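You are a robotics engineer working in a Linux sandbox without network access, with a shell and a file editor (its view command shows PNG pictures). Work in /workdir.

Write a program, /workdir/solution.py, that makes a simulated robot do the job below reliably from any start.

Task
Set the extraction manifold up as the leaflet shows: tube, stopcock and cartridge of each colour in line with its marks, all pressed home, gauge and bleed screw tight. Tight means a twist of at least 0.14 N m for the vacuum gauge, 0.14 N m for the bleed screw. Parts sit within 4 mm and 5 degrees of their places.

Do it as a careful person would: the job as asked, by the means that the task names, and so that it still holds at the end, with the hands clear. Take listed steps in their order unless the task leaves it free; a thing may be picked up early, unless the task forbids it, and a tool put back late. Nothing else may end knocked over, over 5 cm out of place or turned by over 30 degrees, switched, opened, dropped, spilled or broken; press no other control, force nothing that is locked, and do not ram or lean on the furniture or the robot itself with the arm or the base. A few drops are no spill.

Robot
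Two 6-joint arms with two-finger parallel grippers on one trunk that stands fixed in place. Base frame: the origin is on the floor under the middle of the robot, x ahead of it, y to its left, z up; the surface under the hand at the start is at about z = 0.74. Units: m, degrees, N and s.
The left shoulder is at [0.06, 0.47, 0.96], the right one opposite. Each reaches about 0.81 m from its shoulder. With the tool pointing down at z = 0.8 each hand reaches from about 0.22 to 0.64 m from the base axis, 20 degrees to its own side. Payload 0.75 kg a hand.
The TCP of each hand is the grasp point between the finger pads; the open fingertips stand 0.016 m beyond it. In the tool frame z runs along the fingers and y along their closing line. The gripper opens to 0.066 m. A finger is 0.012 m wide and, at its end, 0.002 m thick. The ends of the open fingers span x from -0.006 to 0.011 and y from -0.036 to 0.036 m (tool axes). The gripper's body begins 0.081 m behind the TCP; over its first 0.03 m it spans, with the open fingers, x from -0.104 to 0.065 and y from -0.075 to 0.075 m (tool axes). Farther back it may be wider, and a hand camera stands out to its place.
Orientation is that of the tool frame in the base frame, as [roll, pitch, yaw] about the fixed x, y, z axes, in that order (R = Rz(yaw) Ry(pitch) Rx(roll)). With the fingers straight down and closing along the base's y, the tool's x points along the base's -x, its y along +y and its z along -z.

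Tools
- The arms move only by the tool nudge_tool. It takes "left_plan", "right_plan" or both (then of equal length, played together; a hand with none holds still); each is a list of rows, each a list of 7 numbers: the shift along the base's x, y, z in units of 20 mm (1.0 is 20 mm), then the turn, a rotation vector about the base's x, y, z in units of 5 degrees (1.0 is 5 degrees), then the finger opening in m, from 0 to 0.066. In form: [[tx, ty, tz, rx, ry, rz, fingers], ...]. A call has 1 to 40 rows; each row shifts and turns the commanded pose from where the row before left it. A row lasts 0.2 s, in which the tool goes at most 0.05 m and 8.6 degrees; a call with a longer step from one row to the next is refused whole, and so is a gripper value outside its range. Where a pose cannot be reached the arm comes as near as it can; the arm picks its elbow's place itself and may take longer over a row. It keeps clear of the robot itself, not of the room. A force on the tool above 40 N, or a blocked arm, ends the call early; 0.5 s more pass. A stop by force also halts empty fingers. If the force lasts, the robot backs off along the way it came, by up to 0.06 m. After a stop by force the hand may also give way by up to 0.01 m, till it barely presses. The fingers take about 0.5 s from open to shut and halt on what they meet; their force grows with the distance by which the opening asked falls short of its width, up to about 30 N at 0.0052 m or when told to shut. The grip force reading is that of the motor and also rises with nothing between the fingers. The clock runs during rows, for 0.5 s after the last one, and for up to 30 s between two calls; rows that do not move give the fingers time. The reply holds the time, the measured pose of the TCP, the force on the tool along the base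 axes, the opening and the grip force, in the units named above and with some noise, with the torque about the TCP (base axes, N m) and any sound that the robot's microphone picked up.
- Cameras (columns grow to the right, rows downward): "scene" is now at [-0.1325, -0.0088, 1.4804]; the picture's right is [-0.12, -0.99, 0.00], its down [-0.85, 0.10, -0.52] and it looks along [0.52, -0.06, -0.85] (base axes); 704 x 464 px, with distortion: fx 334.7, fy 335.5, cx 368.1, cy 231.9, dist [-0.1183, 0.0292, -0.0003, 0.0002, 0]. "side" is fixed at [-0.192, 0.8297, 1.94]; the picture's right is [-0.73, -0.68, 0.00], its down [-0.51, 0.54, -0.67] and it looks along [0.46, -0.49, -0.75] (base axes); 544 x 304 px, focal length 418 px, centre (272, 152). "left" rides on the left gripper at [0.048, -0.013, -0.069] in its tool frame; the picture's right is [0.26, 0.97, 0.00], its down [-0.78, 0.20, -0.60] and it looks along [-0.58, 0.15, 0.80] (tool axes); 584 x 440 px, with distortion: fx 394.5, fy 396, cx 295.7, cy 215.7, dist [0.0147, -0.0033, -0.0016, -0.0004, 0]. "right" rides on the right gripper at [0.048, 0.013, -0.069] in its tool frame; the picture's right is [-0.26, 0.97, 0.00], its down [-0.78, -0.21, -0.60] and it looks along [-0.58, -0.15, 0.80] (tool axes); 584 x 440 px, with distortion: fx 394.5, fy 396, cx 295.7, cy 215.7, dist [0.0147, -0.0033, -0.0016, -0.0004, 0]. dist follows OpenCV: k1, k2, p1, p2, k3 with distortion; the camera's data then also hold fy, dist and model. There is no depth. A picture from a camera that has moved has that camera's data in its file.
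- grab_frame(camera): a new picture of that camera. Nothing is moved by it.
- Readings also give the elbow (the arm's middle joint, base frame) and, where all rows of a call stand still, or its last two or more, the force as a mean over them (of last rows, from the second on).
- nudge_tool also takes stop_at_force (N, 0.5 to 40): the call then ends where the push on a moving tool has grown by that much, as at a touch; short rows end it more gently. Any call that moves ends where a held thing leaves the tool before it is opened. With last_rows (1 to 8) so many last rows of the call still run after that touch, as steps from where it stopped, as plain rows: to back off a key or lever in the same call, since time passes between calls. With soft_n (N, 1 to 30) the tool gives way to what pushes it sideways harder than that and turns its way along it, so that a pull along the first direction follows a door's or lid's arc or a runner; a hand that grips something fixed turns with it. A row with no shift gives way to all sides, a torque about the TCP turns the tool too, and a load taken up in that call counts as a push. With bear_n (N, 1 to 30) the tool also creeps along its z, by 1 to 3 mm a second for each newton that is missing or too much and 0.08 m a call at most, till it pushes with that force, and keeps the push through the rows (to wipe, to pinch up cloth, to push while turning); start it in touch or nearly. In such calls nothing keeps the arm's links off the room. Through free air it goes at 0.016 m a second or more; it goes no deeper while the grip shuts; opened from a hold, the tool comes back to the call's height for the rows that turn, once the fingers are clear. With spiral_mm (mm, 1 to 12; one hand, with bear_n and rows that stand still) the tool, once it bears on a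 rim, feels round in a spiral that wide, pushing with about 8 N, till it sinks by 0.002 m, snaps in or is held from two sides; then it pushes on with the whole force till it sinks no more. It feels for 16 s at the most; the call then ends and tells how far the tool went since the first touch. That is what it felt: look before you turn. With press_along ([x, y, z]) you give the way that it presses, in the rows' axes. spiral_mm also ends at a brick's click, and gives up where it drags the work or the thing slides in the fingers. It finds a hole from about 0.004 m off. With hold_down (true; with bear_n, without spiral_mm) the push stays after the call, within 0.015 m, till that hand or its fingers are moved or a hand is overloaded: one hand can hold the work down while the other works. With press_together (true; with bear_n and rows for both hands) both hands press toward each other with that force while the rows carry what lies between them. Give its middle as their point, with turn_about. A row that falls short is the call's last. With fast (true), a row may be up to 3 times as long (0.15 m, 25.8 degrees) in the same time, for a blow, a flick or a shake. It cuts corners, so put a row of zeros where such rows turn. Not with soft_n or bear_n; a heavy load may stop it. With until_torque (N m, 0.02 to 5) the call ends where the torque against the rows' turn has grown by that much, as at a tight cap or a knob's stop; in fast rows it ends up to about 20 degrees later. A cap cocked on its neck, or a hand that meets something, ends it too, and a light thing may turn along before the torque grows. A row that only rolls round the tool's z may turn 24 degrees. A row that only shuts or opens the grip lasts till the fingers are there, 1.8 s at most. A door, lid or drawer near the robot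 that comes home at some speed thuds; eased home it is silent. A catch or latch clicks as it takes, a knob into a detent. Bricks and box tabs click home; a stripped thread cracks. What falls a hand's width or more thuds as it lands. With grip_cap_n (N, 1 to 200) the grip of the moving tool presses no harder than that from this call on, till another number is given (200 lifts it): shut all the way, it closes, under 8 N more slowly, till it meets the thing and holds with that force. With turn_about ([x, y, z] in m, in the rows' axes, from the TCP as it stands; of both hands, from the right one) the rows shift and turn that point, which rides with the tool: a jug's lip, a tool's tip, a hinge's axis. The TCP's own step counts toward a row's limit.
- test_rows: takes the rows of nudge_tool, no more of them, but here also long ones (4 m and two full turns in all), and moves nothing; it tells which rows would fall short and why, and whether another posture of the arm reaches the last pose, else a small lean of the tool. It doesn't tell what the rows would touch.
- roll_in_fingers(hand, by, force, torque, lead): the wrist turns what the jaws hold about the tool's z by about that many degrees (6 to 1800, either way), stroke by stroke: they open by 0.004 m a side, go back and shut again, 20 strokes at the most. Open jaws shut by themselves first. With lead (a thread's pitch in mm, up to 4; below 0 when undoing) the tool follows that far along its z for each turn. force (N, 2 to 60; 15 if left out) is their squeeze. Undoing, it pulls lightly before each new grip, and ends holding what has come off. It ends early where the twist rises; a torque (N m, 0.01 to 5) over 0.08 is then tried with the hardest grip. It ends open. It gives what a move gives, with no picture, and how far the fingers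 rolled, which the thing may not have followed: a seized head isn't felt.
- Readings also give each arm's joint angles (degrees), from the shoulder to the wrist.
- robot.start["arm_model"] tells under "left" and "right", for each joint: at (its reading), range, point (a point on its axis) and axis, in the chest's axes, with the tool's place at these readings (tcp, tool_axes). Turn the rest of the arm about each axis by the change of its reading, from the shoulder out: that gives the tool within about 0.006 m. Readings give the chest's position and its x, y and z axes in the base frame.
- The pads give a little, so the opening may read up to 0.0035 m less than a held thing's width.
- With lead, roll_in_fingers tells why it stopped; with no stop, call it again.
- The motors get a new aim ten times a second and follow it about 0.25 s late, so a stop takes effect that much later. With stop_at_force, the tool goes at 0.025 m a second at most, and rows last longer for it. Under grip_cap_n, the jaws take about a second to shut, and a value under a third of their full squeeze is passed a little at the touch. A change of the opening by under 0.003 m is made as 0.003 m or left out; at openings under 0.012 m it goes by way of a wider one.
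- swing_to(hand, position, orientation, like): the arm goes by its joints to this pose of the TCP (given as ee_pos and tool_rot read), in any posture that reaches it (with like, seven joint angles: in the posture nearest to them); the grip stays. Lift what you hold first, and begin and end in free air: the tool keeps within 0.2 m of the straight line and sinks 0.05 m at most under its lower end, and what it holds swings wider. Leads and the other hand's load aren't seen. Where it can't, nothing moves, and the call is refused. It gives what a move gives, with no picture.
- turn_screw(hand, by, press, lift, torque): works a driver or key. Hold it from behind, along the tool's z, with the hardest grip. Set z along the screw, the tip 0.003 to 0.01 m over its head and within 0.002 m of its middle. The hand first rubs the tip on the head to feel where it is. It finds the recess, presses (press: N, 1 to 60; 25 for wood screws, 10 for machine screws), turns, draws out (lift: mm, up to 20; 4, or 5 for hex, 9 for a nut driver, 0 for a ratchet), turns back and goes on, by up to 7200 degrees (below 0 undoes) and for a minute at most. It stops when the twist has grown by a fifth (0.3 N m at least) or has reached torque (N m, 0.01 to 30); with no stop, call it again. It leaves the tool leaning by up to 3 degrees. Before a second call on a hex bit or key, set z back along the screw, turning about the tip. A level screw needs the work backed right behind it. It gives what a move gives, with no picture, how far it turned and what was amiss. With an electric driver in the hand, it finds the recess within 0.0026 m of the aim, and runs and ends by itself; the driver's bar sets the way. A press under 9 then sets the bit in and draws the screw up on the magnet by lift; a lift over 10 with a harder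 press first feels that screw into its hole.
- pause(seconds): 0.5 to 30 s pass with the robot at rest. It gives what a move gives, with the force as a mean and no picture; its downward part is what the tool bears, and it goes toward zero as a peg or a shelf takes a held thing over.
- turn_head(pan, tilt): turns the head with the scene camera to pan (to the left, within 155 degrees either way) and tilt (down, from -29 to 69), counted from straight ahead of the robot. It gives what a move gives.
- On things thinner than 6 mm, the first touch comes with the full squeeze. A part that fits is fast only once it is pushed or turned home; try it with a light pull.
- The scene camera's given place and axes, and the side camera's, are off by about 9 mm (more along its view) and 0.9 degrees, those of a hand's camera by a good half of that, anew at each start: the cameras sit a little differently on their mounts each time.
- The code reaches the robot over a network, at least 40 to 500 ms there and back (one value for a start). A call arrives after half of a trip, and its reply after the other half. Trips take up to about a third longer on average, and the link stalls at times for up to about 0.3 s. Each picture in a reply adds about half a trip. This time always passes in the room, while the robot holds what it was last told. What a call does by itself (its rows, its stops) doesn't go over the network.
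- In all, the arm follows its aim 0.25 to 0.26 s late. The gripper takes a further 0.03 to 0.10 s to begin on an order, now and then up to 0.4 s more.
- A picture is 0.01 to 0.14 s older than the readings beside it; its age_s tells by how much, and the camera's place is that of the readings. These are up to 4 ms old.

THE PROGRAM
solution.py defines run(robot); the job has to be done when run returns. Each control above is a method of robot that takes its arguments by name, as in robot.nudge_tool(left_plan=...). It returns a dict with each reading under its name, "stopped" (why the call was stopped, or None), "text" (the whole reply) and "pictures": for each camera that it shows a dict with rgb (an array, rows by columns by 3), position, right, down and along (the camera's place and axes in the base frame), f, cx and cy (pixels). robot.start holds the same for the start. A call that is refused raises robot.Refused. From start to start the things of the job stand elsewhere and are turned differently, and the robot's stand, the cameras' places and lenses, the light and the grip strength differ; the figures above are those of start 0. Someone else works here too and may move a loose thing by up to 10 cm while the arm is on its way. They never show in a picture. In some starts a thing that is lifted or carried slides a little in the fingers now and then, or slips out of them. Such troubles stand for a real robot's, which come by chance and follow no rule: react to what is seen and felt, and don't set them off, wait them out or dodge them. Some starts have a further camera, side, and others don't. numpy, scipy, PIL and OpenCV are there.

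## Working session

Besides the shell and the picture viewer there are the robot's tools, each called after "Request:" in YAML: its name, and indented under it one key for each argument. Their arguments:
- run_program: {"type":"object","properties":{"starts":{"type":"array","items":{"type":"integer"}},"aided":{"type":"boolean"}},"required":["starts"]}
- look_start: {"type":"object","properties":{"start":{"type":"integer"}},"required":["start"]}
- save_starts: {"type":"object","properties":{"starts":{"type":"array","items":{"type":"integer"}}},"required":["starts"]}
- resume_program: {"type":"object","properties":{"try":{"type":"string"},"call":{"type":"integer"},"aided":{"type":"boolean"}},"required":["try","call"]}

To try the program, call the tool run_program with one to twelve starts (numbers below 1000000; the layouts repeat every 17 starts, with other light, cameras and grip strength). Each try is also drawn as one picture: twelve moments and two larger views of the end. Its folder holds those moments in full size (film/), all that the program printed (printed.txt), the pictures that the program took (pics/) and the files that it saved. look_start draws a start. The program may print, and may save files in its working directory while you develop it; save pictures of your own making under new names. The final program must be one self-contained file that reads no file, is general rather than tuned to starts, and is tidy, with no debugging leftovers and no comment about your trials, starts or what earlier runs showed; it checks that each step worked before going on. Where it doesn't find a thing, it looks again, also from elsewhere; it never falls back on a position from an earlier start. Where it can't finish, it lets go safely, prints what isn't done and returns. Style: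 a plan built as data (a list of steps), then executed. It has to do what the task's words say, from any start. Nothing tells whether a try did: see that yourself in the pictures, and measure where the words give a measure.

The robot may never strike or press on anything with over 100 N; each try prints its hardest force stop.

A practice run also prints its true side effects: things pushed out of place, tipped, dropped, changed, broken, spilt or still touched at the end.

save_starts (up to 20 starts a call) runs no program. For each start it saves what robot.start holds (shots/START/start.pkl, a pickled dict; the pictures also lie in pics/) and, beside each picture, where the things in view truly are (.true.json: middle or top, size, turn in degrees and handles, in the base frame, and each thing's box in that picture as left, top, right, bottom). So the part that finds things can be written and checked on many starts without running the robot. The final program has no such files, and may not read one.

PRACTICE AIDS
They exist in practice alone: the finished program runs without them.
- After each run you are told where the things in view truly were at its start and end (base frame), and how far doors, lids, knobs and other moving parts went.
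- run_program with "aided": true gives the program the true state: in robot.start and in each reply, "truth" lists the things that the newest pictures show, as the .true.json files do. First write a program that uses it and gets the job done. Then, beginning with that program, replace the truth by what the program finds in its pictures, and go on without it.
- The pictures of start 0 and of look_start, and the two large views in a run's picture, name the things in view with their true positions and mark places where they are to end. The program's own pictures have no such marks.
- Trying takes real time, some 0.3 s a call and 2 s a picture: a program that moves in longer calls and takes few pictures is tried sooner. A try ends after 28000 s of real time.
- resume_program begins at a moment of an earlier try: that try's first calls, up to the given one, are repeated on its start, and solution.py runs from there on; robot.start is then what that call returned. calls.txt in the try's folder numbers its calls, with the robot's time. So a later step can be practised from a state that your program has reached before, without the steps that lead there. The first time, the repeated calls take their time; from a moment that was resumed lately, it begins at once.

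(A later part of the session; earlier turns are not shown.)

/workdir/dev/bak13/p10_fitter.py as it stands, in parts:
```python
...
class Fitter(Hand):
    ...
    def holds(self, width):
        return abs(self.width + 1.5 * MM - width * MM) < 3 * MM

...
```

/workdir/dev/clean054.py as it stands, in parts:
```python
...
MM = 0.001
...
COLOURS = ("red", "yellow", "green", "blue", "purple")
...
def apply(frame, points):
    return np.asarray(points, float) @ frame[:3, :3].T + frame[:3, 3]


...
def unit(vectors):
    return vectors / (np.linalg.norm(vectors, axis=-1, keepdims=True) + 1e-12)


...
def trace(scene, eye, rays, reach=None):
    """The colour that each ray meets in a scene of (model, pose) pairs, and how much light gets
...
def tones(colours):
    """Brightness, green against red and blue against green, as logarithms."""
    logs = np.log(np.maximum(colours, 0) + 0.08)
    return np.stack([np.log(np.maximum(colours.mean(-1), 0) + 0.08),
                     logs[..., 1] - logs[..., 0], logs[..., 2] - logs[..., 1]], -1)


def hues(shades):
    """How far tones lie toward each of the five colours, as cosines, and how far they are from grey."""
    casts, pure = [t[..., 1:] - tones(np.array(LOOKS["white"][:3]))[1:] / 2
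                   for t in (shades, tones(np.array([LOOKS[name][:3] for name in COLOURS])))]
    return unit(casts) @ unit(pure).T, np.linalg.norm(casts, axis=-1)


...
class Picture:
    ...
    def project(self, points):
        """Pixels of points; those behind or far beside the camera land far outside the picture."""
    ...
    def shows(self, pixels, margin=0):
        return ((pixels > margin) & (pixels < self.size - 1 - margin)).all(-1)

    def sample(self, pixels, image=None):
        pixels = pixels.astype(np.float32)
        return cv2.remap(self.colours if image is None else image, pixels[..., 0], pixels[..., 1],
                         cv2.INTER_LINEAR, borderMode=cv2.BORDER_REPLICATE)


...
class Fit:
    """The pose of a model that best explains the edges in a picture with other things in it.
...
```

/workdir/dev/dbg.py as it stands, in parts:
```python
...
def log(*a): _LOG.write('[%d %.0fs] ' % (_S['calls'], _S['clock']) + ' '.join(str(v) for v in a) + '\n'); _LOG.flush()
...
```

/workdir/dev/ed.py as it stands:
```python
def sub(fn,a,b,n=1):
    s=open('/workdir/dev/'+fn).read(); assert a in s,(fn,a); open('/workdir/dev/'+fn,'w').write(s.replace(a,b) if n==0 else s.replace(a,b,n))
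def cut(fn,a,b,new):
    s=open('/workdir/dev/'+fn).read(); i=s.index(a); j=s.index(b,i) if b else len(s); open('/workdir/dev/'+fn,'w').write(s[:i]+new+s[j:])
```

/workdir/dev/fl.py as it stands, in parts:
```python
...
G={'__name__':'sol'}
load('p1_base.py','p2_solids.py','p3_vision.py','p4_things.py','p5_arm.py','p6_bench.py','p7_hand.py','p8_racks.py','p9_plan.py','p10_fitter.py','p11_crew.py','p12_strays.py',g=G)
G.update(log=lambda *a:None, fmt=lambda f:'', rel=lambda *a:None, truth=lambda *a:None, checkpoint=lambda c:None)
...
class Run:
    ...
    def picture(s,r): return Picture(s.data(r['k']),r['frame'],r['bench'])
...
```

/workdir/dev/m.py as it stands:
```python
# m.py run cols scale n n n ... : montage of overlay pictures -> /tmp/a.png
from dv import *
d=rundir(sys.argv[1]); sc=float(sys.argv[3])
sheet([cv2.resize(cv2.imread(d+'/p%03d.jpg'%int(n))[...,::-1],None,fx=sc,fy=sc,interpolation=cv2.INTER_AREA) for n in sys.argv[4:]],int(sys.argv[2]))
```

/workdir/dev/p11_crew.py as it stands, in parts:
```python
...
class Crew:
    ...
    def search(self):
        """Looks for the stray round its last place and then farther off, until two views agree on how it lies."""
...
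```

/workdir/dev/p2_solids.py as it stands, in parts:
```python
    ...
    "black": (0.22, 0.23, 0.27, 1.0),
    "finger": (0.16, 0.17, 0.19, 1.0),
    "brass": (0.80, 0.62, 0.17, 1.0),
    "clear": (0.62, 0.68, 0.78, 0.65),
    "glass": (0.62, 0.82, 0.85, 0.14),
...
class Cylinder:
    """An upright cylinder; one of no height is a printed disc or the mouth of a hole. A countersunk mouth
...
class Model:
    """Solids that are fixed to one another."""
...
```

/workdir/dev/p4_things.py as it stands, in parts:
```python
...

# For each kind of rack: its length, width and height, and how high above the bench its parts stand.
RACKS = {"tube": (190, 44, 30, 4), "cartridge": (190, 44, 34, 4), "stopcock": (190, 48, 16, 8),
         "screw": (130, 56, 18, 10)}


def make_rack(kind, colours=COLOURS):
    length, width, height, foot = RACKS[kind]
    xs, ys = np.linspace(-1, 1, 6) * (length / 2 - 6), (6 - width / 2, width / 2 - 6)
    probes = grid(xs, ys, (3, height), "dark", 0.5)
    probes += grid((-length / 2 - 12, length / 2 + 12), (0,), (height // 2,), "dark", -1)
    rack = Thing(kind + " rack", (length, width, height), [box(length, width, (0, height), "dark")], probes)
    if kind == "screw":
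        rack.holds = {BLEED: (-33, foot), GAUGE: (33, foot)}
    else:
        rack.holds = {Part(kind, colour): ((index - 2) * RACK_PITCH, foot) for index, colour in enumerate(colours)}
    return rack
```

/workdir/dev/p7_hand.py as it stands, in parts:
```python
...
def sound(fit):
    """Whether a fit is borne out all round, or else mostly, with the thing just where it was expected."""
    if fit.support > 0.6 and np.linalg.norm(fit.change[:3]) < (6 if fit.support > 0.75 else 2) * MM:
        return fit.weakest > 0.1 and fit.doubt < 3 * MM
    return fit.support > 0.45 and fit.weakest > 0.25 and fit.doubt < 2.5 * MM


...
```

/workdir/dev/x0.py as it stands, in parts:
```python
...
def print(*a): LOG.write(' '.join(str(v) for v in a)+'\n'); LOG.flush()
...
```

View /tmp/a.png

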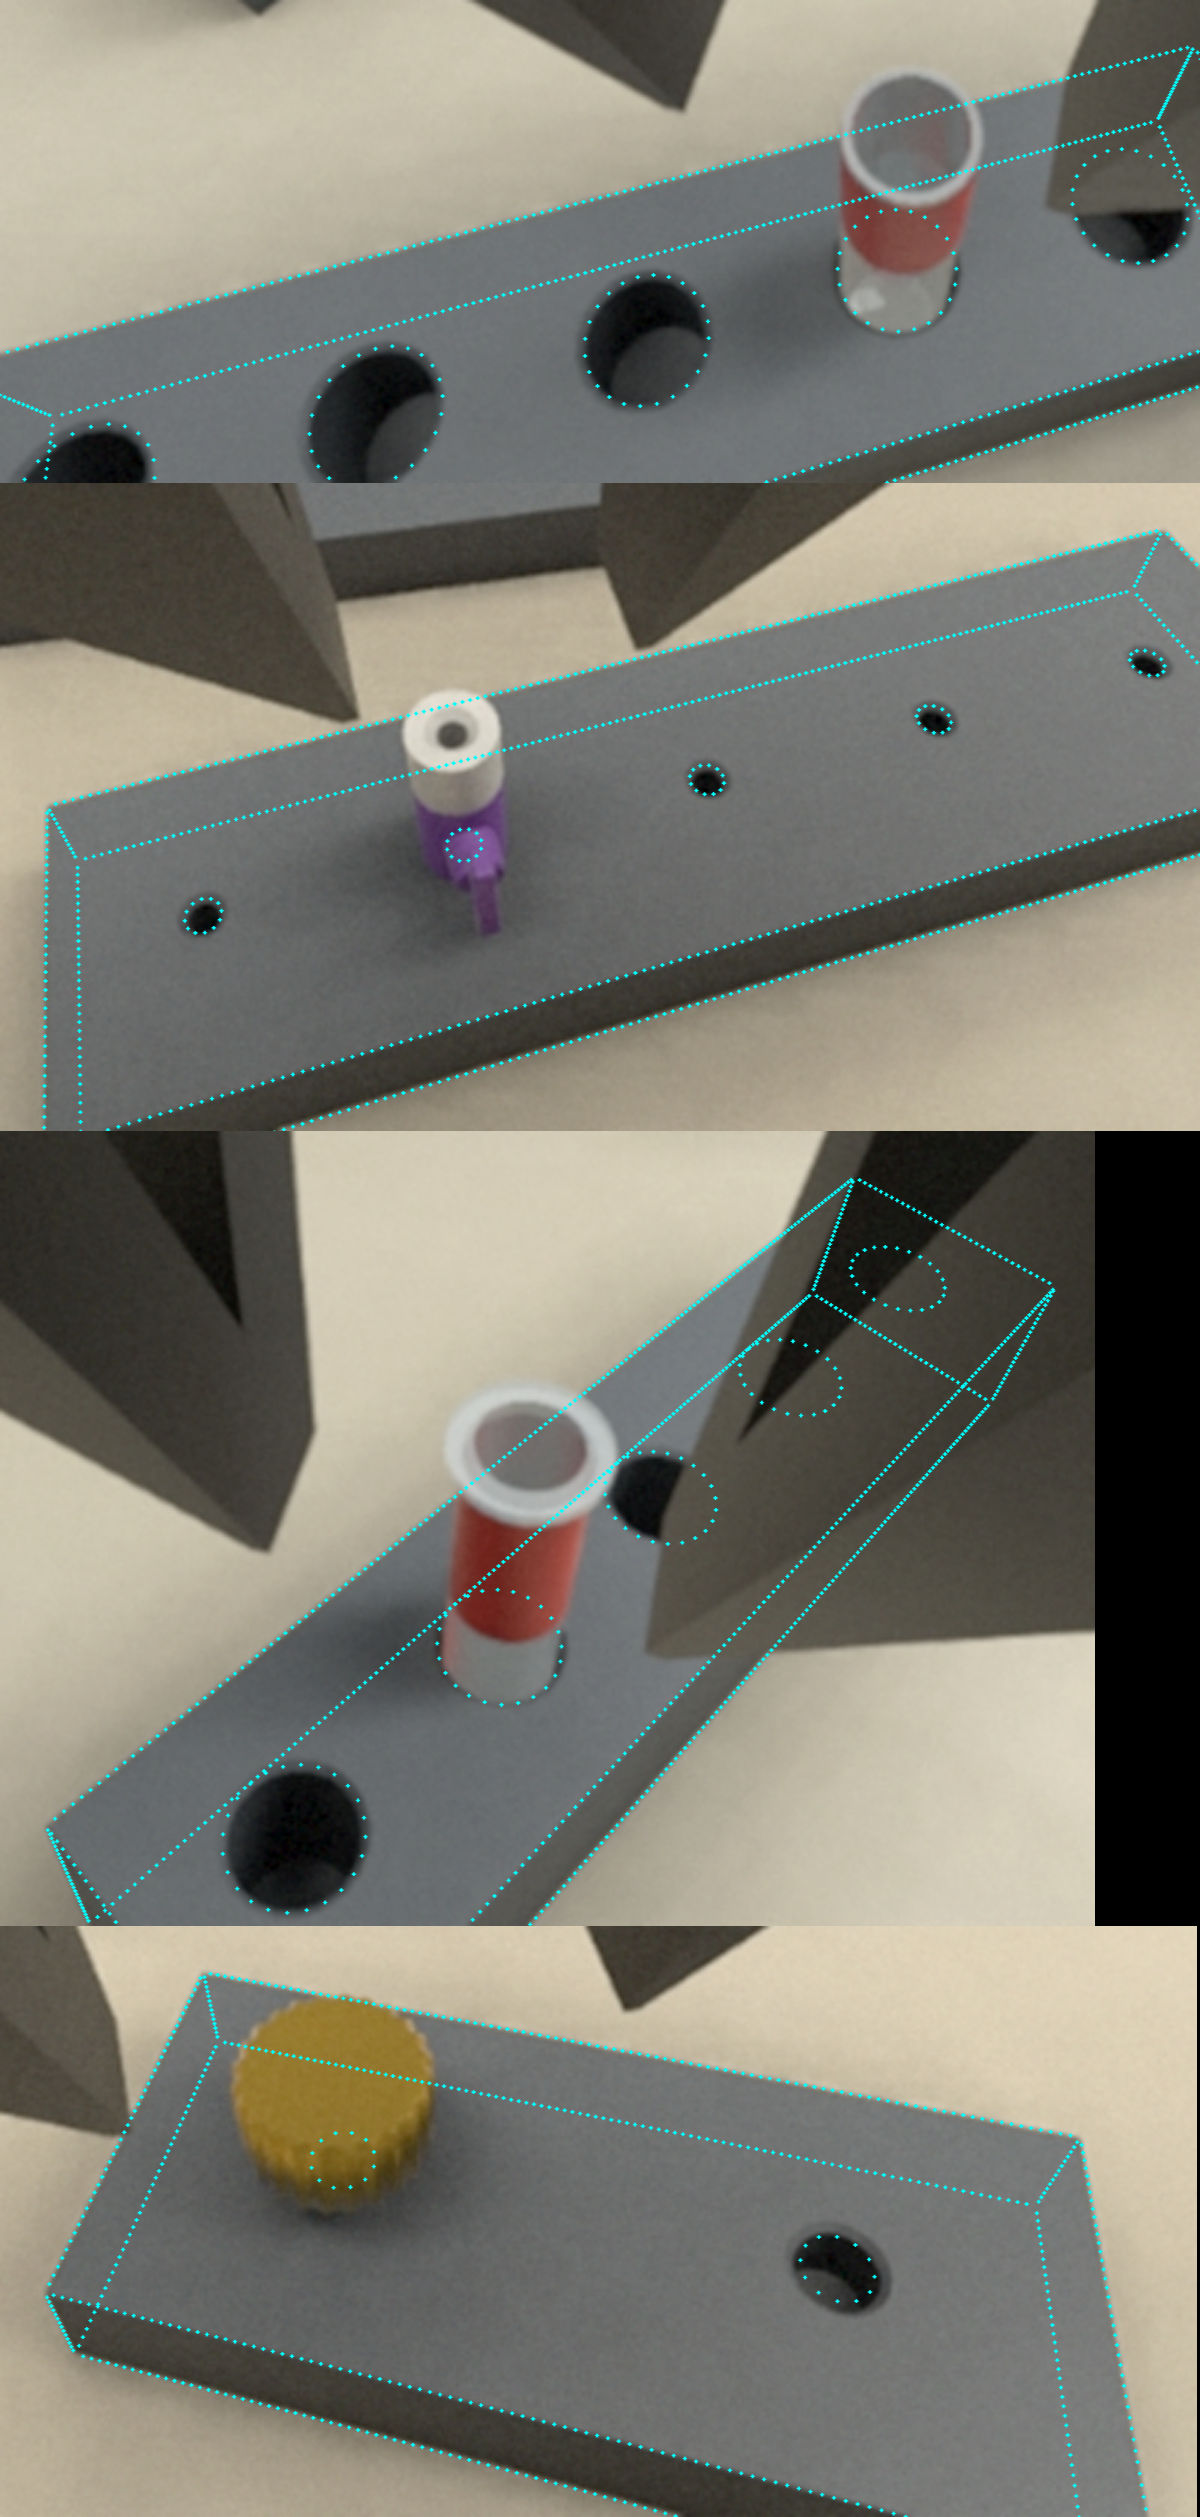

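```bash
cd /workdir/dev; mkdir -p bak17; cp p*.py dbg.py drun.py bak17/; grep -n "RACKS\[" p*.py; cat > /tmp/e.py <<'EOF'
from ed import *
sub('p2_solids.py','''    "finger": (0.16, 0.17, 0.19, 1.0),
''','''    "finger": (0.16, 0.17, 0.19, 1.0),
    "hole": (0.10, 0.11, 0.13, 1.0),
''')
sub('p4_things.py','''# For each kind of rack: its length, width and height, and how high above the bench its parts stand.
RACKS = {"tube": (190, 44, 30, 4), "cartridge": (190, 44, 34, 4), "stopcock": (190, 48, 16, 8),
         "screw": (130, 56, 18, 10)}
''','''# For each kind of rack: its length, width and height, how high above the bench its parts stand, and its holes' width.
RACKS = {"tube": (190, 44, 30, 4, 17.5), "cartridge": (190, 44, 34, 4, 17.5), "stopcock": (190, 48, 16, 8, 5),
         "screw": (130, 56, 18, 10, 11.5)}
''')
sub('p4_things.py','length, width, height, foot = RACKS[kind]','length, width, height, foot, bore = RACKS[kind]')
sub('p4_things.py','''for index, colour in enumerate(colours)}
    return rack''','''for index, colour in enumerate(colours)}
    rack.solids += [Cylinder(x, 0, bore, height, height, "hole", 0.5) for x, _ in rack.holds.values()]
    return rack''')
EOF
PYTHONPATH=.:$PYTHONPATH python /tmp/e.py
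cat > t111.py <<'EOF'
from fl import *
rows=[]
for name in sys.argv[1:]:
    L=Run(name); seen=set()
    for r in L.fits:
        if r['n']<0 or not ('find<look<sight' in r['who'] or 'glance<look' in r['who']) or r['n'] in seen: continue
        s0=r['model'].solids[0]
        if s0.look!='dark' or not isinstance(s0,Hull): continue
        seen.add(r['n'])
        h=np.ptp(s0.corners[:,2])/MM; kind=[k for k in RACKS if abs(RACKS[k][2]-h)<0.1][0]
        m=Model(r['model'].solids+make_rack(kind).solids[1:]); pic=L.picture(r)
        a,b=[Fit(pic,mm,r['others'],r['guess'],*r['a'],**r['kw']) for mm in (r['model'],m)]
        piv=a.pivot; d=(apply(b.frame,piv)-apply(a.frame,piv))/MM
        rows.append((kind,'find' in r['who'],'insert' in r['who'],a.support,b.support,a.weakest,b.weakest,a.doubt/MM,b.doubt/MM,np.linalg.norm(d),sound(a),sound(b)))
        if sound(a)!=sound(b) or np.linalg.norm(d)>1.0 or not sound(b) and 'find' in r['who']: print(name,r['n'],kind,r['who'][:24],np.round(rows[-1][3:10],2),sound(a),sound(b),b.matches.count)
for kind in RACKS:
    for f in (True,False):
        a=np.array([r[3:] for r in rows if r[0]==kind and r[1]==f and not r[2]],float)
        if len(a): print(kind,f,len(a),a.mean(0).round(2),'min',a[:,:4].min(0).round(2),'max d %.2f'%a[:,6].max())
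EOF
(python t111.py 053_start100 053_start101 053_start102 053_start103 > /tmp/o1 &  python t111.py 056_start119 056_start122 > /tmp/o2; wait); cat /tmp/o1; head -50 /tmp/o2
```

```text
p4_things.py:195:    length, width, height, foot = RACKS[kind]
p8_racks.py:27:            band = [[(x + dx, 0, RACKS[kind][3] + BANDS[kind] + dz) for dx in (-3, 0, 3) for dz in (-5, -2, 2, 5)]
tube True 16 [0.93 0.93 0.79 0.77 0.86 0.82 0.04 1.   1.  ] min [0.87 0.86 0.33 0.33] max d 0.09
tube False 33 [0.9  0.88 0.73 0.71 0.5  0.48 0.03 1.   1.  ] min [0.76 0.68 0.38 0.38] max d 0.42
cartridge True 15 [0.89 0.89 0.75 0.75 0.9  0.87 0.09 1.   1.  ] min [0.79 0.82 0.34 0.37] max d 0.44
cartridge False 31 [0.8  0.79 0.59 0.58 0.55 0.53 0.03 1.   1.  ] min [0.6  0.57 0.31 0.26] max d 0.13
stopcock True 15 [0.97 0.96 0.9  0.89 0.47 0.46 0.01 1.   1.  ] min [0.94 0.93 0.47 0.52] max d 0.07
stopcock False 32 [0.94 0.93 0.89 0.87 0.31 0.3  0.02 1.   1.  ] min [0.8  0.8  0.67 0.67] max d 0.24
screw True 7 [0.94 0.93 0.89 0.88 0.54 0.54 0.   1.   1.  ] min [0.89 0.89 0.76 0.76] max d 0.01
screw False 17 [0.84 0.83 0.71 0.66 0.49 0.44 0.04 1.   1.  ] min [0.7 0.7 0.5 0.5] max d 0.49
056_start119 68 tube find<look<sight<insert [0.85 0.85 0.85 0.85 3.33 3.33 0.  ] False False 28
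056_start119 70 tube find<look<sight<insert [0.83 0.83 0.83 0.83 3.32 3.29 0.07] False False 26
056_start119 72 tube find<look<sight<insert [0.76 0.77 0.76 0.77 3.33 3.29 0.01] False False 18
056_start119 106 tube find<look<sight<insert [0.74 0.75 0.74 0.75 3.37 3.33 0.06] False False 16
056_start119 145 tube find<look<sight<insert [0.84 0.88 0.84 0.88 8.31 2.77 2.49] False True 43
056_start119 147 tube find<look<sight<insert [0.83 0.87 0.83 0.87 8.31 2.68 1.37] False True 42
056_start122 131 tube find<look<sight<insert [0.9  0.9  0.9  0.9  6.1  1.58 1.62] False True 67
056_start122 140 tube find<look<sight<insert [0.86 0.89 0.86 0.89 8.31 2.7  1.65] False True 48
056_start122 142 tube find<look<sight<insert [0.86 0.87 0.86 0.87 8.32 2.58 1.07] False True 50
056_start122 144 tube find<look<sight<insert [0.86 0.87 0.86 0.87 8.32 2.68 0.77] False True 47
056_start122 153 tube find<look<sight<insert [0.88 0.87 0.88 0.87 6.17 1.74 0.82] False True 53
056_start122 155 tube find<look<sight<insert [0.88 0.87 0.88 0.85 8.13 1.76 1.13] False True 59
056_start122 157 tube find<look<sight<insert [0.88 0.86 0.88 0.86 8.14 1.84 1.15] False True 57
056_start122 166 tube find<look<sight<insert [0.89 0.87 0.89 0.86 5.36 1.55 0.74] False True 61
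056_start122 168 tube find<look<sight<insert [0.9  0.88 0.9  0.88 5.24 1.54 1.16] False True 61
056_start122 170 tube find<look<sight<insert [0.89 0.87 0.89 0.87 5.72 1.61 0.86] False True 61
056_start122 186 tube find<look<sight<insert [0.9  0.9  0.9  0.9  7.75 2.55 1.7 ] False True 49
056_start122 188 tube find<look<sight<insert [0.81 0.81 0.81 0.76 6.97 3.36 1.21] False False 28
056_start122 190 tube find<look<sight<insert [0.83 0.82 0.83 0.75 8.01 3.23 1.11] False False 35
056_start122 206 tube find<look<sight<insert [0.84 0.85 0.34 0.78 7.89 2.81 0.44] False True 44
056_start122 208 tube find<look<sight<insert [0.87 0.88 0.87 0.88 7.91 2.87 0.49] False True 46
056_start122 210 tube find<look<sight<insert [0.85 0.88 0.85 0.88 7.7  2.61 0.92] False True 44
056_start122 233 tube find<look<sight<insert [0.9  0.91 0.9  0.91 8.08 2.34 0.65] False True 53
tube True 12 [0.92 0.92 0.76 0.75 0.93 0.9  0.03 1.   1.  ] min [0.88 0.88 0.62 0.62] max d 0.09
tube False 33 [0.81 0.79 0.66 0.63 0.82 0.78 0.03 0.91 0.91] min [0. 0. 0. 0.] max d 0.26
```

```bash
cd /workdir/dev; cat > t112.py <<'EOF'
import re,glob,collections,numpy as np
C=collections.defaultdict(list); R=collections.defaultdict(list)
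for f in sorted(glob.glob('/workdir/runs/05[0-36]_*/log.txt')):
    kind=None; last=None; per={}
    for l in open(f):
        m=re.search(r'===== (\S+)( \S+)? (left|right)',l)
        if m: kind=(m.group(2) or m.group(1)).strip()
        m=re.search(r'fit p(\d+) (\S+) s([\d.]+) w([\d.]+) d([\d.]+) n(\d+)',l)
        if m:
            if m.group(2).startswith('stance'): last=m
            if m.group(2).startswith('regard_load'):
                key=(m.group(1),kind,[w for w in m.group(2).split('<') if w!='regard_load'][:3].__repr__()); v=(float(m.group(3)),float(m.group(4)),int(m.group(6)))
                per[key]=max(per.get(key,(0,0,0)),v)
        m=re.search(r'CHECK (.*) (tube|stopcock|cartridge|gauge|bleed screw) (\(.*\)) s([\d.]+)',l)
        if m: C[m.group(1),m.group(2)].append((float(m.group(4)),float(last.group(4)),int(last.group(6)),f[14:26],last.group(1),m.group(3)))
    for k,v in per.items(): R[k[1]].append((*v,f[14:26],k[0],k[2]))
for k,v in sorted(C.items()):
    v.sort(); print(k,len(v),np.percentile([x[0] for x in v],[1,5,25,50]).round(2))
    for x in v[:4]:
        if x[0]<0.62: print('    ',x)
for k,v in R.items():
    v=[x for x in v if '056' not in x[3]]; v.sort()
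    if v: print(k,len(v),np.percentile([x[0] for x in v],[0.3,1,5,25,50]).round(2)); [print('    ',x) for x in v[:5]]
EOF
python t112.py
```

```text
('carrier', 'tube') 114 [0.45 0.68 0.76 0.79]
     (0.23, 0.21, 56, '056_start122', '97', '(-0.0 0.0 0.4|-0.1 0.0 -0.0)')
     (0.42, 0.42, 42, '056_start122', '98', '(-0.1 0.1 0.9|-0.3 -0.2 -0.0)')
('cartridge rack', 'cartridge') 87 [0.35 0.45 0.66 0.74]
     (0.34, 0.34, 17, '053_start108', '211', '(0.0 0.1 0.1|-0.4 0.3 0.0)')
     (0.35, 0.35, 5, '053_start109', '197', '(0.0 -0.0 -0.0|0.6 0.1 -0.0)')
     (0.43, 0.43, 18, '053_start100', '234', '(0.0 0.0 0.0|0.1 0.3 0.0)')
     (0.43, 0.43, 22, '053_start105', '211', '(0.0 0.1 -0.0|-0.4 0.2 -0.0)')
('lid', 'bleed screw') 267 [0.45 0.55 0.66 0.72]
     (0.41, 0.26, 44, '053_start111', '137', '(0.2 0.1 -0.1|0.2 0.4 0.0)')
     (0.45, 0.23, 42, '053_start111', '140', '(0.3 -0.0 -1.2|0.2 0.6 -0.0)')
     (0.45, 0.29, 42, '053_start111', '149', '(0.3 -0.2 -1.1|0.4 0.5 0.0)')
     (0.45, 0.3, 44, '053_start111', '141', '(0.2 0.1 -1.1|-0.0 0.2 0.0)')
('lid', 'cartridge') 88 [0.63 0.68 0.75 0.79]
     (0.53, 0.53, 20, '053_start100', '269', '(0.1 -0.2 0.7|0.7 0.4 -0.0)')
('lid', 'gauge') 152 [0.64 0.8  0.85 0.88]
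     (0.55, 0.38, 57, '053_start102', '110', '(0.1 -0.7 -2.2|1.7 0.9 0.1)')
('lid', 'stopcock') 91 [0.7  0.74 0.8  0.83]
('screw rack', 'bleed screw') 19 [0.5  0.5  0.55 0.63]
     (0.5, 0.31, 27, '053_start106', '116', '(0.0 -0.0 -0.1|0.1 -0.1 0.0)')
     (0.5, 0.41, 23, '053_start100', '156', '(-0.0 -0.1 -0.3|0.3 -0.2 -0.0)')
     (0.52, 0.32, 28, '053_start104', '117', '(-0.0 0.0 -0.0|0.5 0.1 0.0)')
     (0.53, 0.45, 25, '053_start108', '121', '(0.0 -0.0 -0.1|0.2 0.1 -0.0)')
('screw rack', 'gauge') 27 [0.73 0.74 0.78 0.79]
('stopcock rack', 'stopcock') 92 [0.8  0.82 0.84 0.86]
('tube rack', 'tube') 123 [0.64 0.7  0.79 0.82]
     (0.6, 0.6, 45, '053_start104', '35', '(-0.0 -0.1 -0.2|-0.1 0.2 0.0)')
carrier 106 [0.67 0.7  0.75 0.82 0.85]
     (0.65, 0.33, 298, '052_start82/', '29', "['watch', 'put_in_tank', 'deliver']")
     (0.7, 0.44, 294, '052_start82/', '25', "['watch', 'put_in_tank', 'deliver']")
     (0.72, 0.4, 313, '052_start79/', '24', "['fetch', 'fit']")
     (0.74, 0.49, 318, '053_start104', '29', "['watch', 'put_in_tank', 'deliver']")
     (0.75, 0.41, 307, '053_start106', '27', "['watch', 'put_in_tank', 'deliver']")
tube 638 [0.59 0.61 0.66 0.74 0.79]
     (0.57, 0.5, 18, '053_start109', '73', "['load_over', 'slide_in', 'insert']")
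     (0.57, 0.57, 20, '053_start109', '82', "['load_over', 'slide_in', 'insert']")
     (0.59, 0.42, 63, '052_start84/', '89', "['load_over', 'slide_in', 'insert']")
     (0.59, 0.42, 76, '052_start84/', '86', "['glance', 'look', 'line_up']")
     (0.6, 0.3, 77, '053_start100', '62', "['load_over', 'slide_in', 'insert']")
lid 123 [0.67 0.67 0.68 0.82 0.87]
     (0.67, 0.09, 196, '052_start78/', '142', "['watch', 'put_in_tank', 'deliver']")
     (0.67, 0.09, 197, '052_start78/', '110', "['watch', 'put_in_tank', 'deliver']")
     (0.67, 0.1, 195, '052_start78/', '126', "['watch', 'put_in_tank', 'deliver']")
     (0.68, 0.06, 194, '052_start78/', '158', "['watch', 'put_in_tank', 'deliver']")
     (0.68, 0.07, 196, '052_start78/', '134', "['watch', 'put_in_tank', 'deliver']")
gauge 174 [0.46 0.49 0.55 0.61 0.66]
     (0.45, 0.42, 55, '052_start87/', '124', "['load_over', 'slide_in', 'insert']")
     (0.46, 0.43, 51, '052_start73/', '103', "['fetch', 'fit', 'screw_in']")
     (0.5, 0.43, 55, '052_start87/', '123', "['load_over', 'slide_in', 'insert']")
     (0.51, 0.43, 60, '052_start74/', '113', "['tug', 'thread_in', 'insert']")
     (0.52, 0.51, 57, '053_start102', '104', "['fetch', 'fit', 'screw_in']")
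screw 118 [0.48 0.49 0.51 0.54 0.59]
     (0.48, 0.27, 37, '053_start111', '130', "['glance', 'look', 'line_up']")
     (0.49, 0.33, 32, '052_start73/', '131', "['load_over', 'thread_in', 'insert']")
     (0.49, 0.34, 48, '052_start86/', '146', "['tug', 'thread_in', 'insert']")
     (0.5, 0.3, 47, '053_start109', '125', "['load_over', 'thread_in', 'insert']")
     (0.5, 0.37, 37, '053_start111', '128', "['glance', 'look', 'line_up']")
stopcock 563 [0.53 0.56 0.62 0.66 0.71]
     (0.51, 0.2, 50, '052_start86/', '192', "['glance', 'snap_in', 'insert']")
     (0.51, 0.21, 56, '052_start73/', '200', "['glance', 'snap_in', 'insert']")
     (0.54, 0.29, 63, '052_start74/', '228', "['glance', 'look', 'line_up']")
     (0.54, 0.42, 64, '052_start74/', '211', "['glance', 'snap_in', 'insert']")
     (0.56, 0.25, 65, '052_start74/', '207', "['look', 'sight', 'insert']")
cartridge 612 [0.54 0.58 0.62 0.7  0.74]
     (0.53, 0.29, 74, '053_start100', '259', "['look', 'sight', 'insert']")
     (0.54, 0.31, 85, '053_start100', '266', "['glance', 'snap_in', 'insert']")
     (0.54, 0.46, 96, '052_start86/', '240', "['fetch', 'fit']")
     (0.57, 0.16, 63, '052_start87/', '275', "['fetch', 'fit']")
     (0.57, 0.4, 60, '052_start87/', '276', "['look', 'sight', 'insert']")
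None 7 [0.8  0.8  0.8  0.81 0.82]
     (0.8, 0.57, 335, '053_start103', '22', "['fetch', 'set_aside', 'bring_tank']")
     (0.81, 0.39, 202, '053_start105', '23', "['set_down', 'put_back', 'set_aside']")
     (0.81, 0.44, 199, '053_start105', '22', "['fetch', 'set_aside', 'bring_tank']")
     (0.82, 0.46, 165, '053_start103', '28', "['fetch', 'set_aside', 'bring_tank']")
     (0.84, 0.47, 165, '053_start103', '29', "['set_down', 'put_back', 'set_aside']")
```

```bash
cd /workdir/dev; python m.py 056_start122 4 0.52 76 77 78 79 80 82 85 90 94 96 97 98; grep -E 'fit p(77|78|79|80) ' /workdir/runs/056_start122/log.txt | sed -E 's/ +/ /g' | cut -c1-150
```

```text
[199 369s] fit p77 regard_load<regard_load<glance<look s0.28 w0.12 d1.80 n83 ch [-0.1 0.3 0.3] [0.4 0.6 0.1]
[199 369s] fit p77 regard_load<regard_load<glance<look s0.28 w0.11 d3.42 n93 ch [-0.1 0.2 8.6] [ 0.1 6.9 -0.3]
[199 369s] fit p77 regard_load<regard_load<glance<look s0.23 w0.06 d3.64 n83 ch [-0.7 0.4 3.5] [ 0.1 8.7 -0.4]
[199 369s] fit p77 regard_load<regard_load<glance<look s0.46 w0.21 d2.60 n101 ch [ 0.8 -0.1 5.4] [ 0.2 -0.9 -0.1]
[199 369s] fit p77 regard_load<regard_load<glance<look s0.13 w0.03 d6.95 n42 ch [-3.7 0.1 0.8] [0. 3.3 0.3]
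[199 369s] fit p77 regard_load<regard_load<glance<look s0.39 w0.08 d1.90 n94 ch [ 0.8 -0.6 2.2] [-0.1 3.4 -0.5]
[199 369s] fit p77 glance<look<line_up<descend s0.75 w0.69 d0.77 n218 ch [-0.4 0.2 0.2] [-0. 0.1 -0.1]
[206 376s] fit p78 regard_load<regard_load<glance<look s0.31 w0.16 d1.80 n85 ch [-0.3 0.1 -0.5] [ 0.2 -0.4 0.1]
[206 376s] fit p78 regard_load<regard_load<glance<look s0.27 w0.14 d3.35 n85 ch [1.7 0.3 6.9] [ 0.2 3. -0.3]
[206 376s] fit p78 regard_load<regard_load<glance<look s0.19 w0.10 d4.44 n79 ch [-0.1 0.5 2.6] [-0. 5.6 0.4]
[206 376s] fit p78 regard_load<regard_load<glance<look s0.33 w0.10 d2.83 n107 ch [-0.8 0.1 4.3] [ 0.1 3.2 -0.1]
[206 376s] fit p78 regard_load<regard_load<glance<look s0.11 w0.04 d6.38 n44 ch [-2.7 -0. 0.2] [-0. 2.6 0.2]
[206 376s] fit p78 regard_load<regard_load<glance<look s0.36 w0.08 d2.56 n93 ch [ 0.9 -0.3 2. ] [ 0.1 0.9 -0.4]
[206 376s] fit p78 glance<look<line_up<descend s0.77 w0.66 d0.71 n249 ch [ 0.2 -0.2 -0.3] [-0. 0. -0.]
[208 378s] fit p79 regard_load<regard_load<load_over<slide_in s0.22 w0.05 d1.96 n82 ch [-0.7 0.3 -0.7] [ 0.2 -0.3 0.2]
[208 378s] fit p79 regard_load<regard_load<load_over<slide_in s0.21 w0.07 d3.99 n85 ch [0.6 0.3 5.4] [ 0.1 4. -0.1]
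[208 378s] fit p79 regard_load<regard_load<load_over<slide_in s0.23 w0.12 d3.56 n72 ch [ 4.9 -0.1 7. ] [-0.1 2.4 -0.3]
[208 378s] fit p79 regard_load<regard_load<load_over<slide_in s0.31 w0.08 d2.98 n104 ch [0.4 0.2 1.4] [ 0.4 2. -0.3]
[208 378s] fit p79 regard_load<regard_load<load_over<slide_in s0.26 w0.06 d6.93 n37 ch [1.2 0. 0.3] [ 0. -3.1 -0.1]
[208 378s] fit p79 regard_load<regard_load<load_over<slide_in s0.30 w0.07 d2.74 n88 ch [-1.1 0.3 -0.7] [0.1 2.6 0.2]
[210 381s] fit p80 regard_load<regard_load<load_over<slide_in s0.16 w0.10 d2.03 n65 ch [ 0.4 -0. 0.3] [ 0. -0.2 -0.1]
[210 381s] fit p80 regard_load<regard_load<load_over<slide_in s0.22 w0.09 d3.92 n67 ch [ 0.4 -0. 0.5] [ 0.1 -1.4 -0. ]
[210 381s] fit p80 regard_load<regard_load<load_over<slide_in s0.22 w0.02 d4.32 n56 ch [-1.5 -0.2 -3.1] [-0. -0.6 -0.1]
[210 381s] fit p80 regard_load<regard_load<load_over<slide_in s0.24 w0.11 d3.00 n66 ch [-3.3 -0. -9.5] [0. 2.1 0.2]
[210 381s] fit p80 regard_load<regard_load<load_over<slide_in s0.29 w0.03 d6.77 n38 ch [-4.7 -0.1 -0.3] [-0. 4.2 0.2]
[210 381s] fit p80 regard_load<regard_load<load_over<slide_in s0.15 w0.04 d2.43 n68 ch [-1.1 -0.1 -8.9] [-0. -0.3 -0. ]
```

View /tmp/a.png

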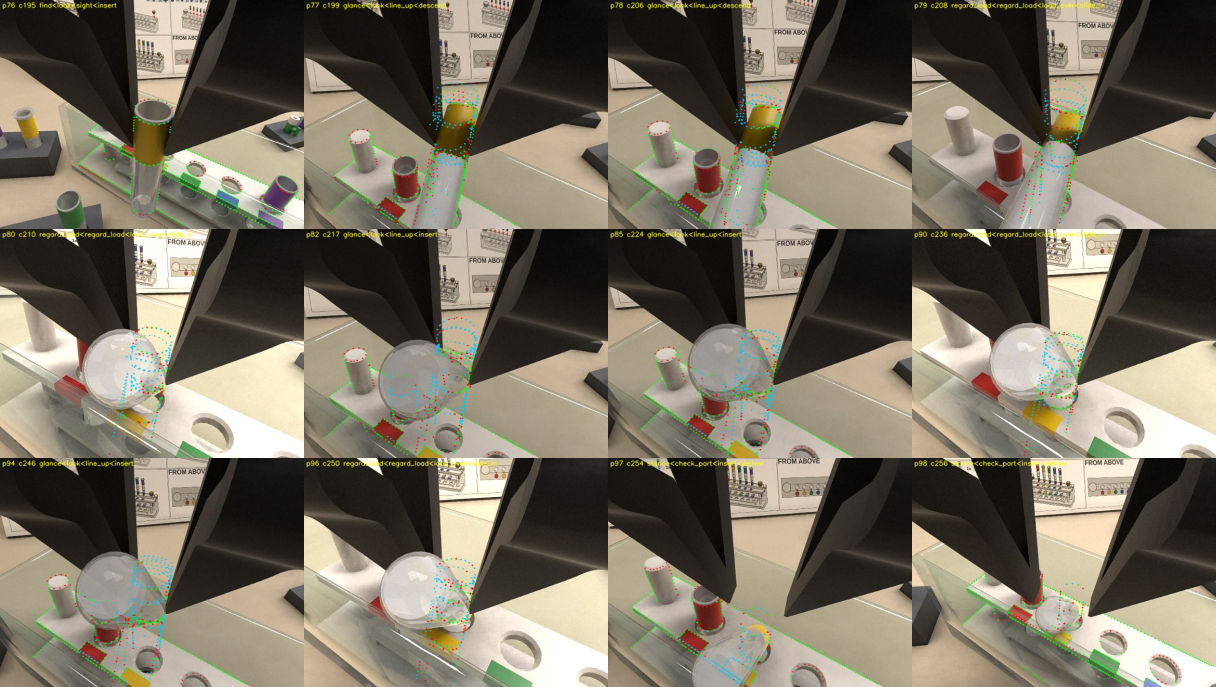

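```bash
cd /workdir/dev; sed -n 236,310p p3_vision.py; grep -n "def lying_spots" -A32 p12_strays.py
```

```text
def miscoloured(picture, model, frame, others):
    """Whether most of a model's marks show another colour than their own."""
    marks = apply(frame, model.marks)
    marks = marks[picture.shows(picture.project(marks), 5)]
    if not len(marks):
        return False
    (seen, vivid), (due, in_sight) = [hues(tones(colours)) for colours in (
        picture.sample(picture.project(marks)[None], cv2.blur(picture.colours, (3, 3)))[0],
        trace([(model, frame)] + others, picture.eye, unit(marks - picture.eye)))]
    same = (seen.argmax(1) == due.argmax(1))[(vivid > 0.25) & (in_sight > 0.3)]
    return (~same).sum() > same.sum()


def ramp(values, start, end):
    return np.clip((values - start) / (end - start), 0, 1)


def kinds_in(picture):
    """For each kind of surface, how much each pixel looks like it (0 to 1)."""
    shades = tones(cv2.GaussianBlur(picture.colours, (0, 0), 0.7))
    level, green, blue = np.exp(shades[..., 0]) - 0.08, shades[..., 1], shades[..., 2]
    toward, cast = hues(shades)
    vivid = ramp(cast, 0.15, 0.45) * ramp(level, 0.16, 0.26)
    kinds = {name: vivid * ramp(toward[..., index], 0.72, 0.9) for index, name in enumerate(COLOURS)}
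    kinds["vivid"] = np.max([kinds[name] for name in COLOURS], 0)
    kinds["dark"] = ramp(level, 0.7, 0.5) * (1 - vivid)
    kinds["white"] = ramp(blue, 0.04, 0.09) * ramp(level, 0.75, 0.95) * (1 - vivid)
    kinds["tinted"] = ramp(green, 0.012, 0.04) * ramp(level, 0.6, 0.75) * ramp(blue - green, 0.04, 0.01) * (1 - vivid)
    kinds["bench"] = ramp(green, 0.04, 0.02) * ramp(blue, 0.08, 0.04) * ramp(level, 0.55, 0.7) * (1 - vivid)
    return {name: image.astype(np.float32) for name, image in kinds.items()}


def search_bench(picture, kinds, probes, centre, reach, yaws, cell, wanted=3, base=BENCH):
    """The likeliest poses, with scores, of a thing that stands within reach = (x, y) of the centre.

    Probes are (x, y, z in mm, kind of surface, weight) in the thing's own axes.
    """
    margin = int(np.ceil(max(np.hypot(p[0], p[1]) for p in probes) * MM / cell)) + 1
    counts = [int(r / cell) for r in reach]
    xs, ys = [c + np.arange(-n - margin, n + margin + 1) * cell for c, n in zip(centre, counts)]
    grid = np.stack(np.meshgrid(xs, ys, indexing="ij"), -1)
    layers = {}
    for height in {p[2] for p in probes}:
        pixels = picture.project(np.dstack([grid, np.full(grid.shape[:2], base + height * MM)]))
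        for kind in {p[3] for p in probes if p[2] == height}:
            layers[height, kind] = picture.sample(pixels, kinds[kind]) * picture.shows(pixels)
    scores = np.zeros((len(yaws), 2 * counts[0] + 1, 2 * counts[1] + 1), np.float32)
    offsets = np.array([p[:3] for p in probes]) * MM
    for score, yaw in zip(scores, yaws):
        for (i, j, _), probe in zip(np.rint(apply(planar(0, 0, yaw), offsets) / cell).astype(int) + margin, probes):
            score += probe[4] * layers[probe[2], probe[3]][i:i + score.shape[0], j:j + score.shape[1]]
    scores /= sum(p[4] for p in probes if p[4] > 0)
    best = scores.max(0)
    found = []
    for _ in range(wanted):
        i, j = np.unravel_index(best.argmax(), best.shape)
        found.append((best[i, j], planar(xs[i + margin], ys[j + margin], yaws[scores[:, i, j].argmax()], base)))
        cv2.circle(best, (int(j), int(i)), int(0.025 / cell), -9, -1)
    return found


def fingers(opening):
    """Both fingers in the tool's axes."""
    solids = []
    for side in (1, -1):
        inner = opening / MM / 2 - 0.1
        tip = [(x, side * (inner + y), 16) for x in (-1.5, 8.5) for y in (0, 1.7)]
        knee = [(x, side * (inner + y), -29) for x in (-17.6, 17.6) for y in (4.45, 21.3)]
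        root = [(x, side * (inner + y), z) for x, z in ((-19, -29), (19, -27), (30, -37), (30, -60), (-28, -60))
                for y in (4, 26)]
        solids += [Hull(tip + knee, "finger"), Hull(root, "finger", 0)]
    return Model(solids)
```

```bash
cd /workdir/dev; grep -n "def lying_spots" -A24 p*.py | cut -d- -f3- ; cat > t113.py <<'EOF'
from fl import *
# colour shown at the marks of checked parts
for name in sys.argv[1:]:
    L=Run(name); seen=set(); rows=[]
    for r in L.fits:
        if r['n']<0 or not r['who'].startswith('stance') or r['n'] in seen or not len(r['model'].marks): continue
        seen.add(r['n']); pic=L.picture(r); m=r['model']; fr=r['result']
        col=[s.look for s in m.solids if s.look in COLOURS][0]
        s=[s for s in m.solids if s.look in COLOURS][0]
        pts=apply(fr,(s.corners.mean(0)+0.6*(s.corners-s.corners.mean(0))))
        px=pic.project(pts); 
        due=hues(tones(trace([(m,fr)]+r['others'],pic.eye,unit(pts-pic.eye)))); ok=(due[1]>0.3)&(due[0].argmax(1)==COLOURS.index(col))&pic.shows(px,3)
        toward,cast=hues(tones(pic.sample(px[None],cv2.blur(pic.colours,(3,3)))[0]))
        good=(toward.argmax(1)==COLOURS.index(col))&(cast>0.15)
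        rows.append((good[ok].mean() if ok.any() else -1,int(ok.sum()),r['n'],col,r['who'][7:17],len(m.solids)))
    print(name,len(rows),[(round(float(x[0]),2),*x[1:]) for x in sorted(rows)[:3]])
EOF
(python t113.py 053_start10{0,1,2,3,4,5} > /tmp/o1 &  python t113.py 056_start122 053_start10{6,7,8,9} 053_start11{0,1} > /tmp/o2; wait); cat /tmp/o1 /tmp/o2
```

```text
p9_plan.py:129:def lying_spots(bench, hand, kind):
    """Rated poses on the bench, as flat as may be, in which a hand can leave the part that it holds; the best first."""
    (model, grip, *_), spots = hand.load, []
    for place, tilt in product(bench.open_places(), (-45, -30, 0, 30, 45)):
        rest = tool_pose((0, 0, 0), hand.bearing(place), tilt) @ grip
        x, y, _ = place - apply(rest, model.corners.mean(0))
        rest = pose((x, y, BENCH - lowest(model, rest))) @ rest
        cost = hand.cost_at(rest @ inverse(grip), opening_for(kind), least=-3 * MM)
        spots.append((cost + abs(rest[2, 2]) + abs(hand.distance(rest) - 0.45), rest))
    return sorted((spot for spot in spots if np.isfinite(spot[0])), key=lambda spot: spot[0])


class Errand(namedtuple("Errand", "kind source part target seat")):
    """A thing or a part of one (then source is its rack) that goes to a seat, given in the target's axes."""

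    @property
    def name(self):
        return f"{self.part.colour} {self.kind}" if self.kind in BANDS else self.kind

    @property
    def start(self):
        """Where it is, in its source's axes."""
        return self.source.seat(self.part) if self.part else np.eye(4)

    @property
053_start100 31 [(-1.0, 0, 269, 'green', 'check_part', 4), (0.25, 16, 75, 'red', 'askew<fetc', 4), (0.25, 16, 84, 'red', 'check_part', 4)]
053_start101 30 [(0.29, 14, 250, 'red', 'check_part', 4), (0.31, 16, 64, 'yellow', 'askew<fetc', 4), (0.31, 16, 242, 'red', 'askew<fetc', 4)]
053_start102 32 [(0.38, 16, 68, 'yellow', 'askew<fetc', 4), (0.5, 16, 77, 'yellow', 'check_part', 4), (0.62, 16, 78, 'red', 'askew<fetc', 4)]
053_start103 0 []
053_start104 31 [(0.31, 16, 75, 'red', 'askew<fetc', 4), (0.31, 16, 242, 'red', 'askew<fetc', 4), (0.33, 15, 251, 'red', 'check_part', 4)]
053_start105 30 [(0.31, 16, 80, 'blue', 'check_part', 4), (0.31, 16, 81, 'purple', 'askew<fetc', 4), (0.31, 16, 90, 'purple', 'check_part', 4)]
056_start122 10 [(0.0, 16, 98, 'yellow', 'check_part', 4), (0.06, 16, 97, 'yellow', 'check_part', 4), (0.31, 16, 52, 'red', 'askew<fetc', 4)]
053_start106 30 [(0.31, 16, 74, 'red', 'askew<fetc', 4), (0.31, 16, 83, 'red', 'check_part', 4), (0.38, 16, 73, 'yellow', 'check_part', 4)]
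053_start107 30 [(0.31, 16, 72, 'yellow', 'check_part', 4), (0.31, 16, 73, 'red', 'askew<fetc', 4), (0.31, 16, 82, 'red', 'check_part', 4)]
053_start108 32 [(0.31, 16, 75, 'red', 'askew<fetc', 4), (0.38, 8, 211, 'purple', 'askew<fetc', 4), (0.38, 16, 84, 'red', 'check_part', 4)]
053_start109 31 [(-1.0, 0, 197, 'purple', 'askew<fetc', 4), (0.31, 16, 84, 'red', 'check_part', 4), (0.38, 16, 74, 'yellow', 'check_part', 4)]
053_start110 30 [(0.62, 16, 70, 'yellow', 'askew<fetc', 4), (0.62, 16, 79, 'yellow', 'check_part', 4), (0.62, 16, 80, 'red', 'askew<fetc', 4)]
053_start111 31 [(0.25, 16, 79, 'red', 'askew<fetc', 4), (0.29, 14, 274, 'red', 'check_part', 4), (0.31, 16, 265, 'red', 'askew<fetc', 4)]
```

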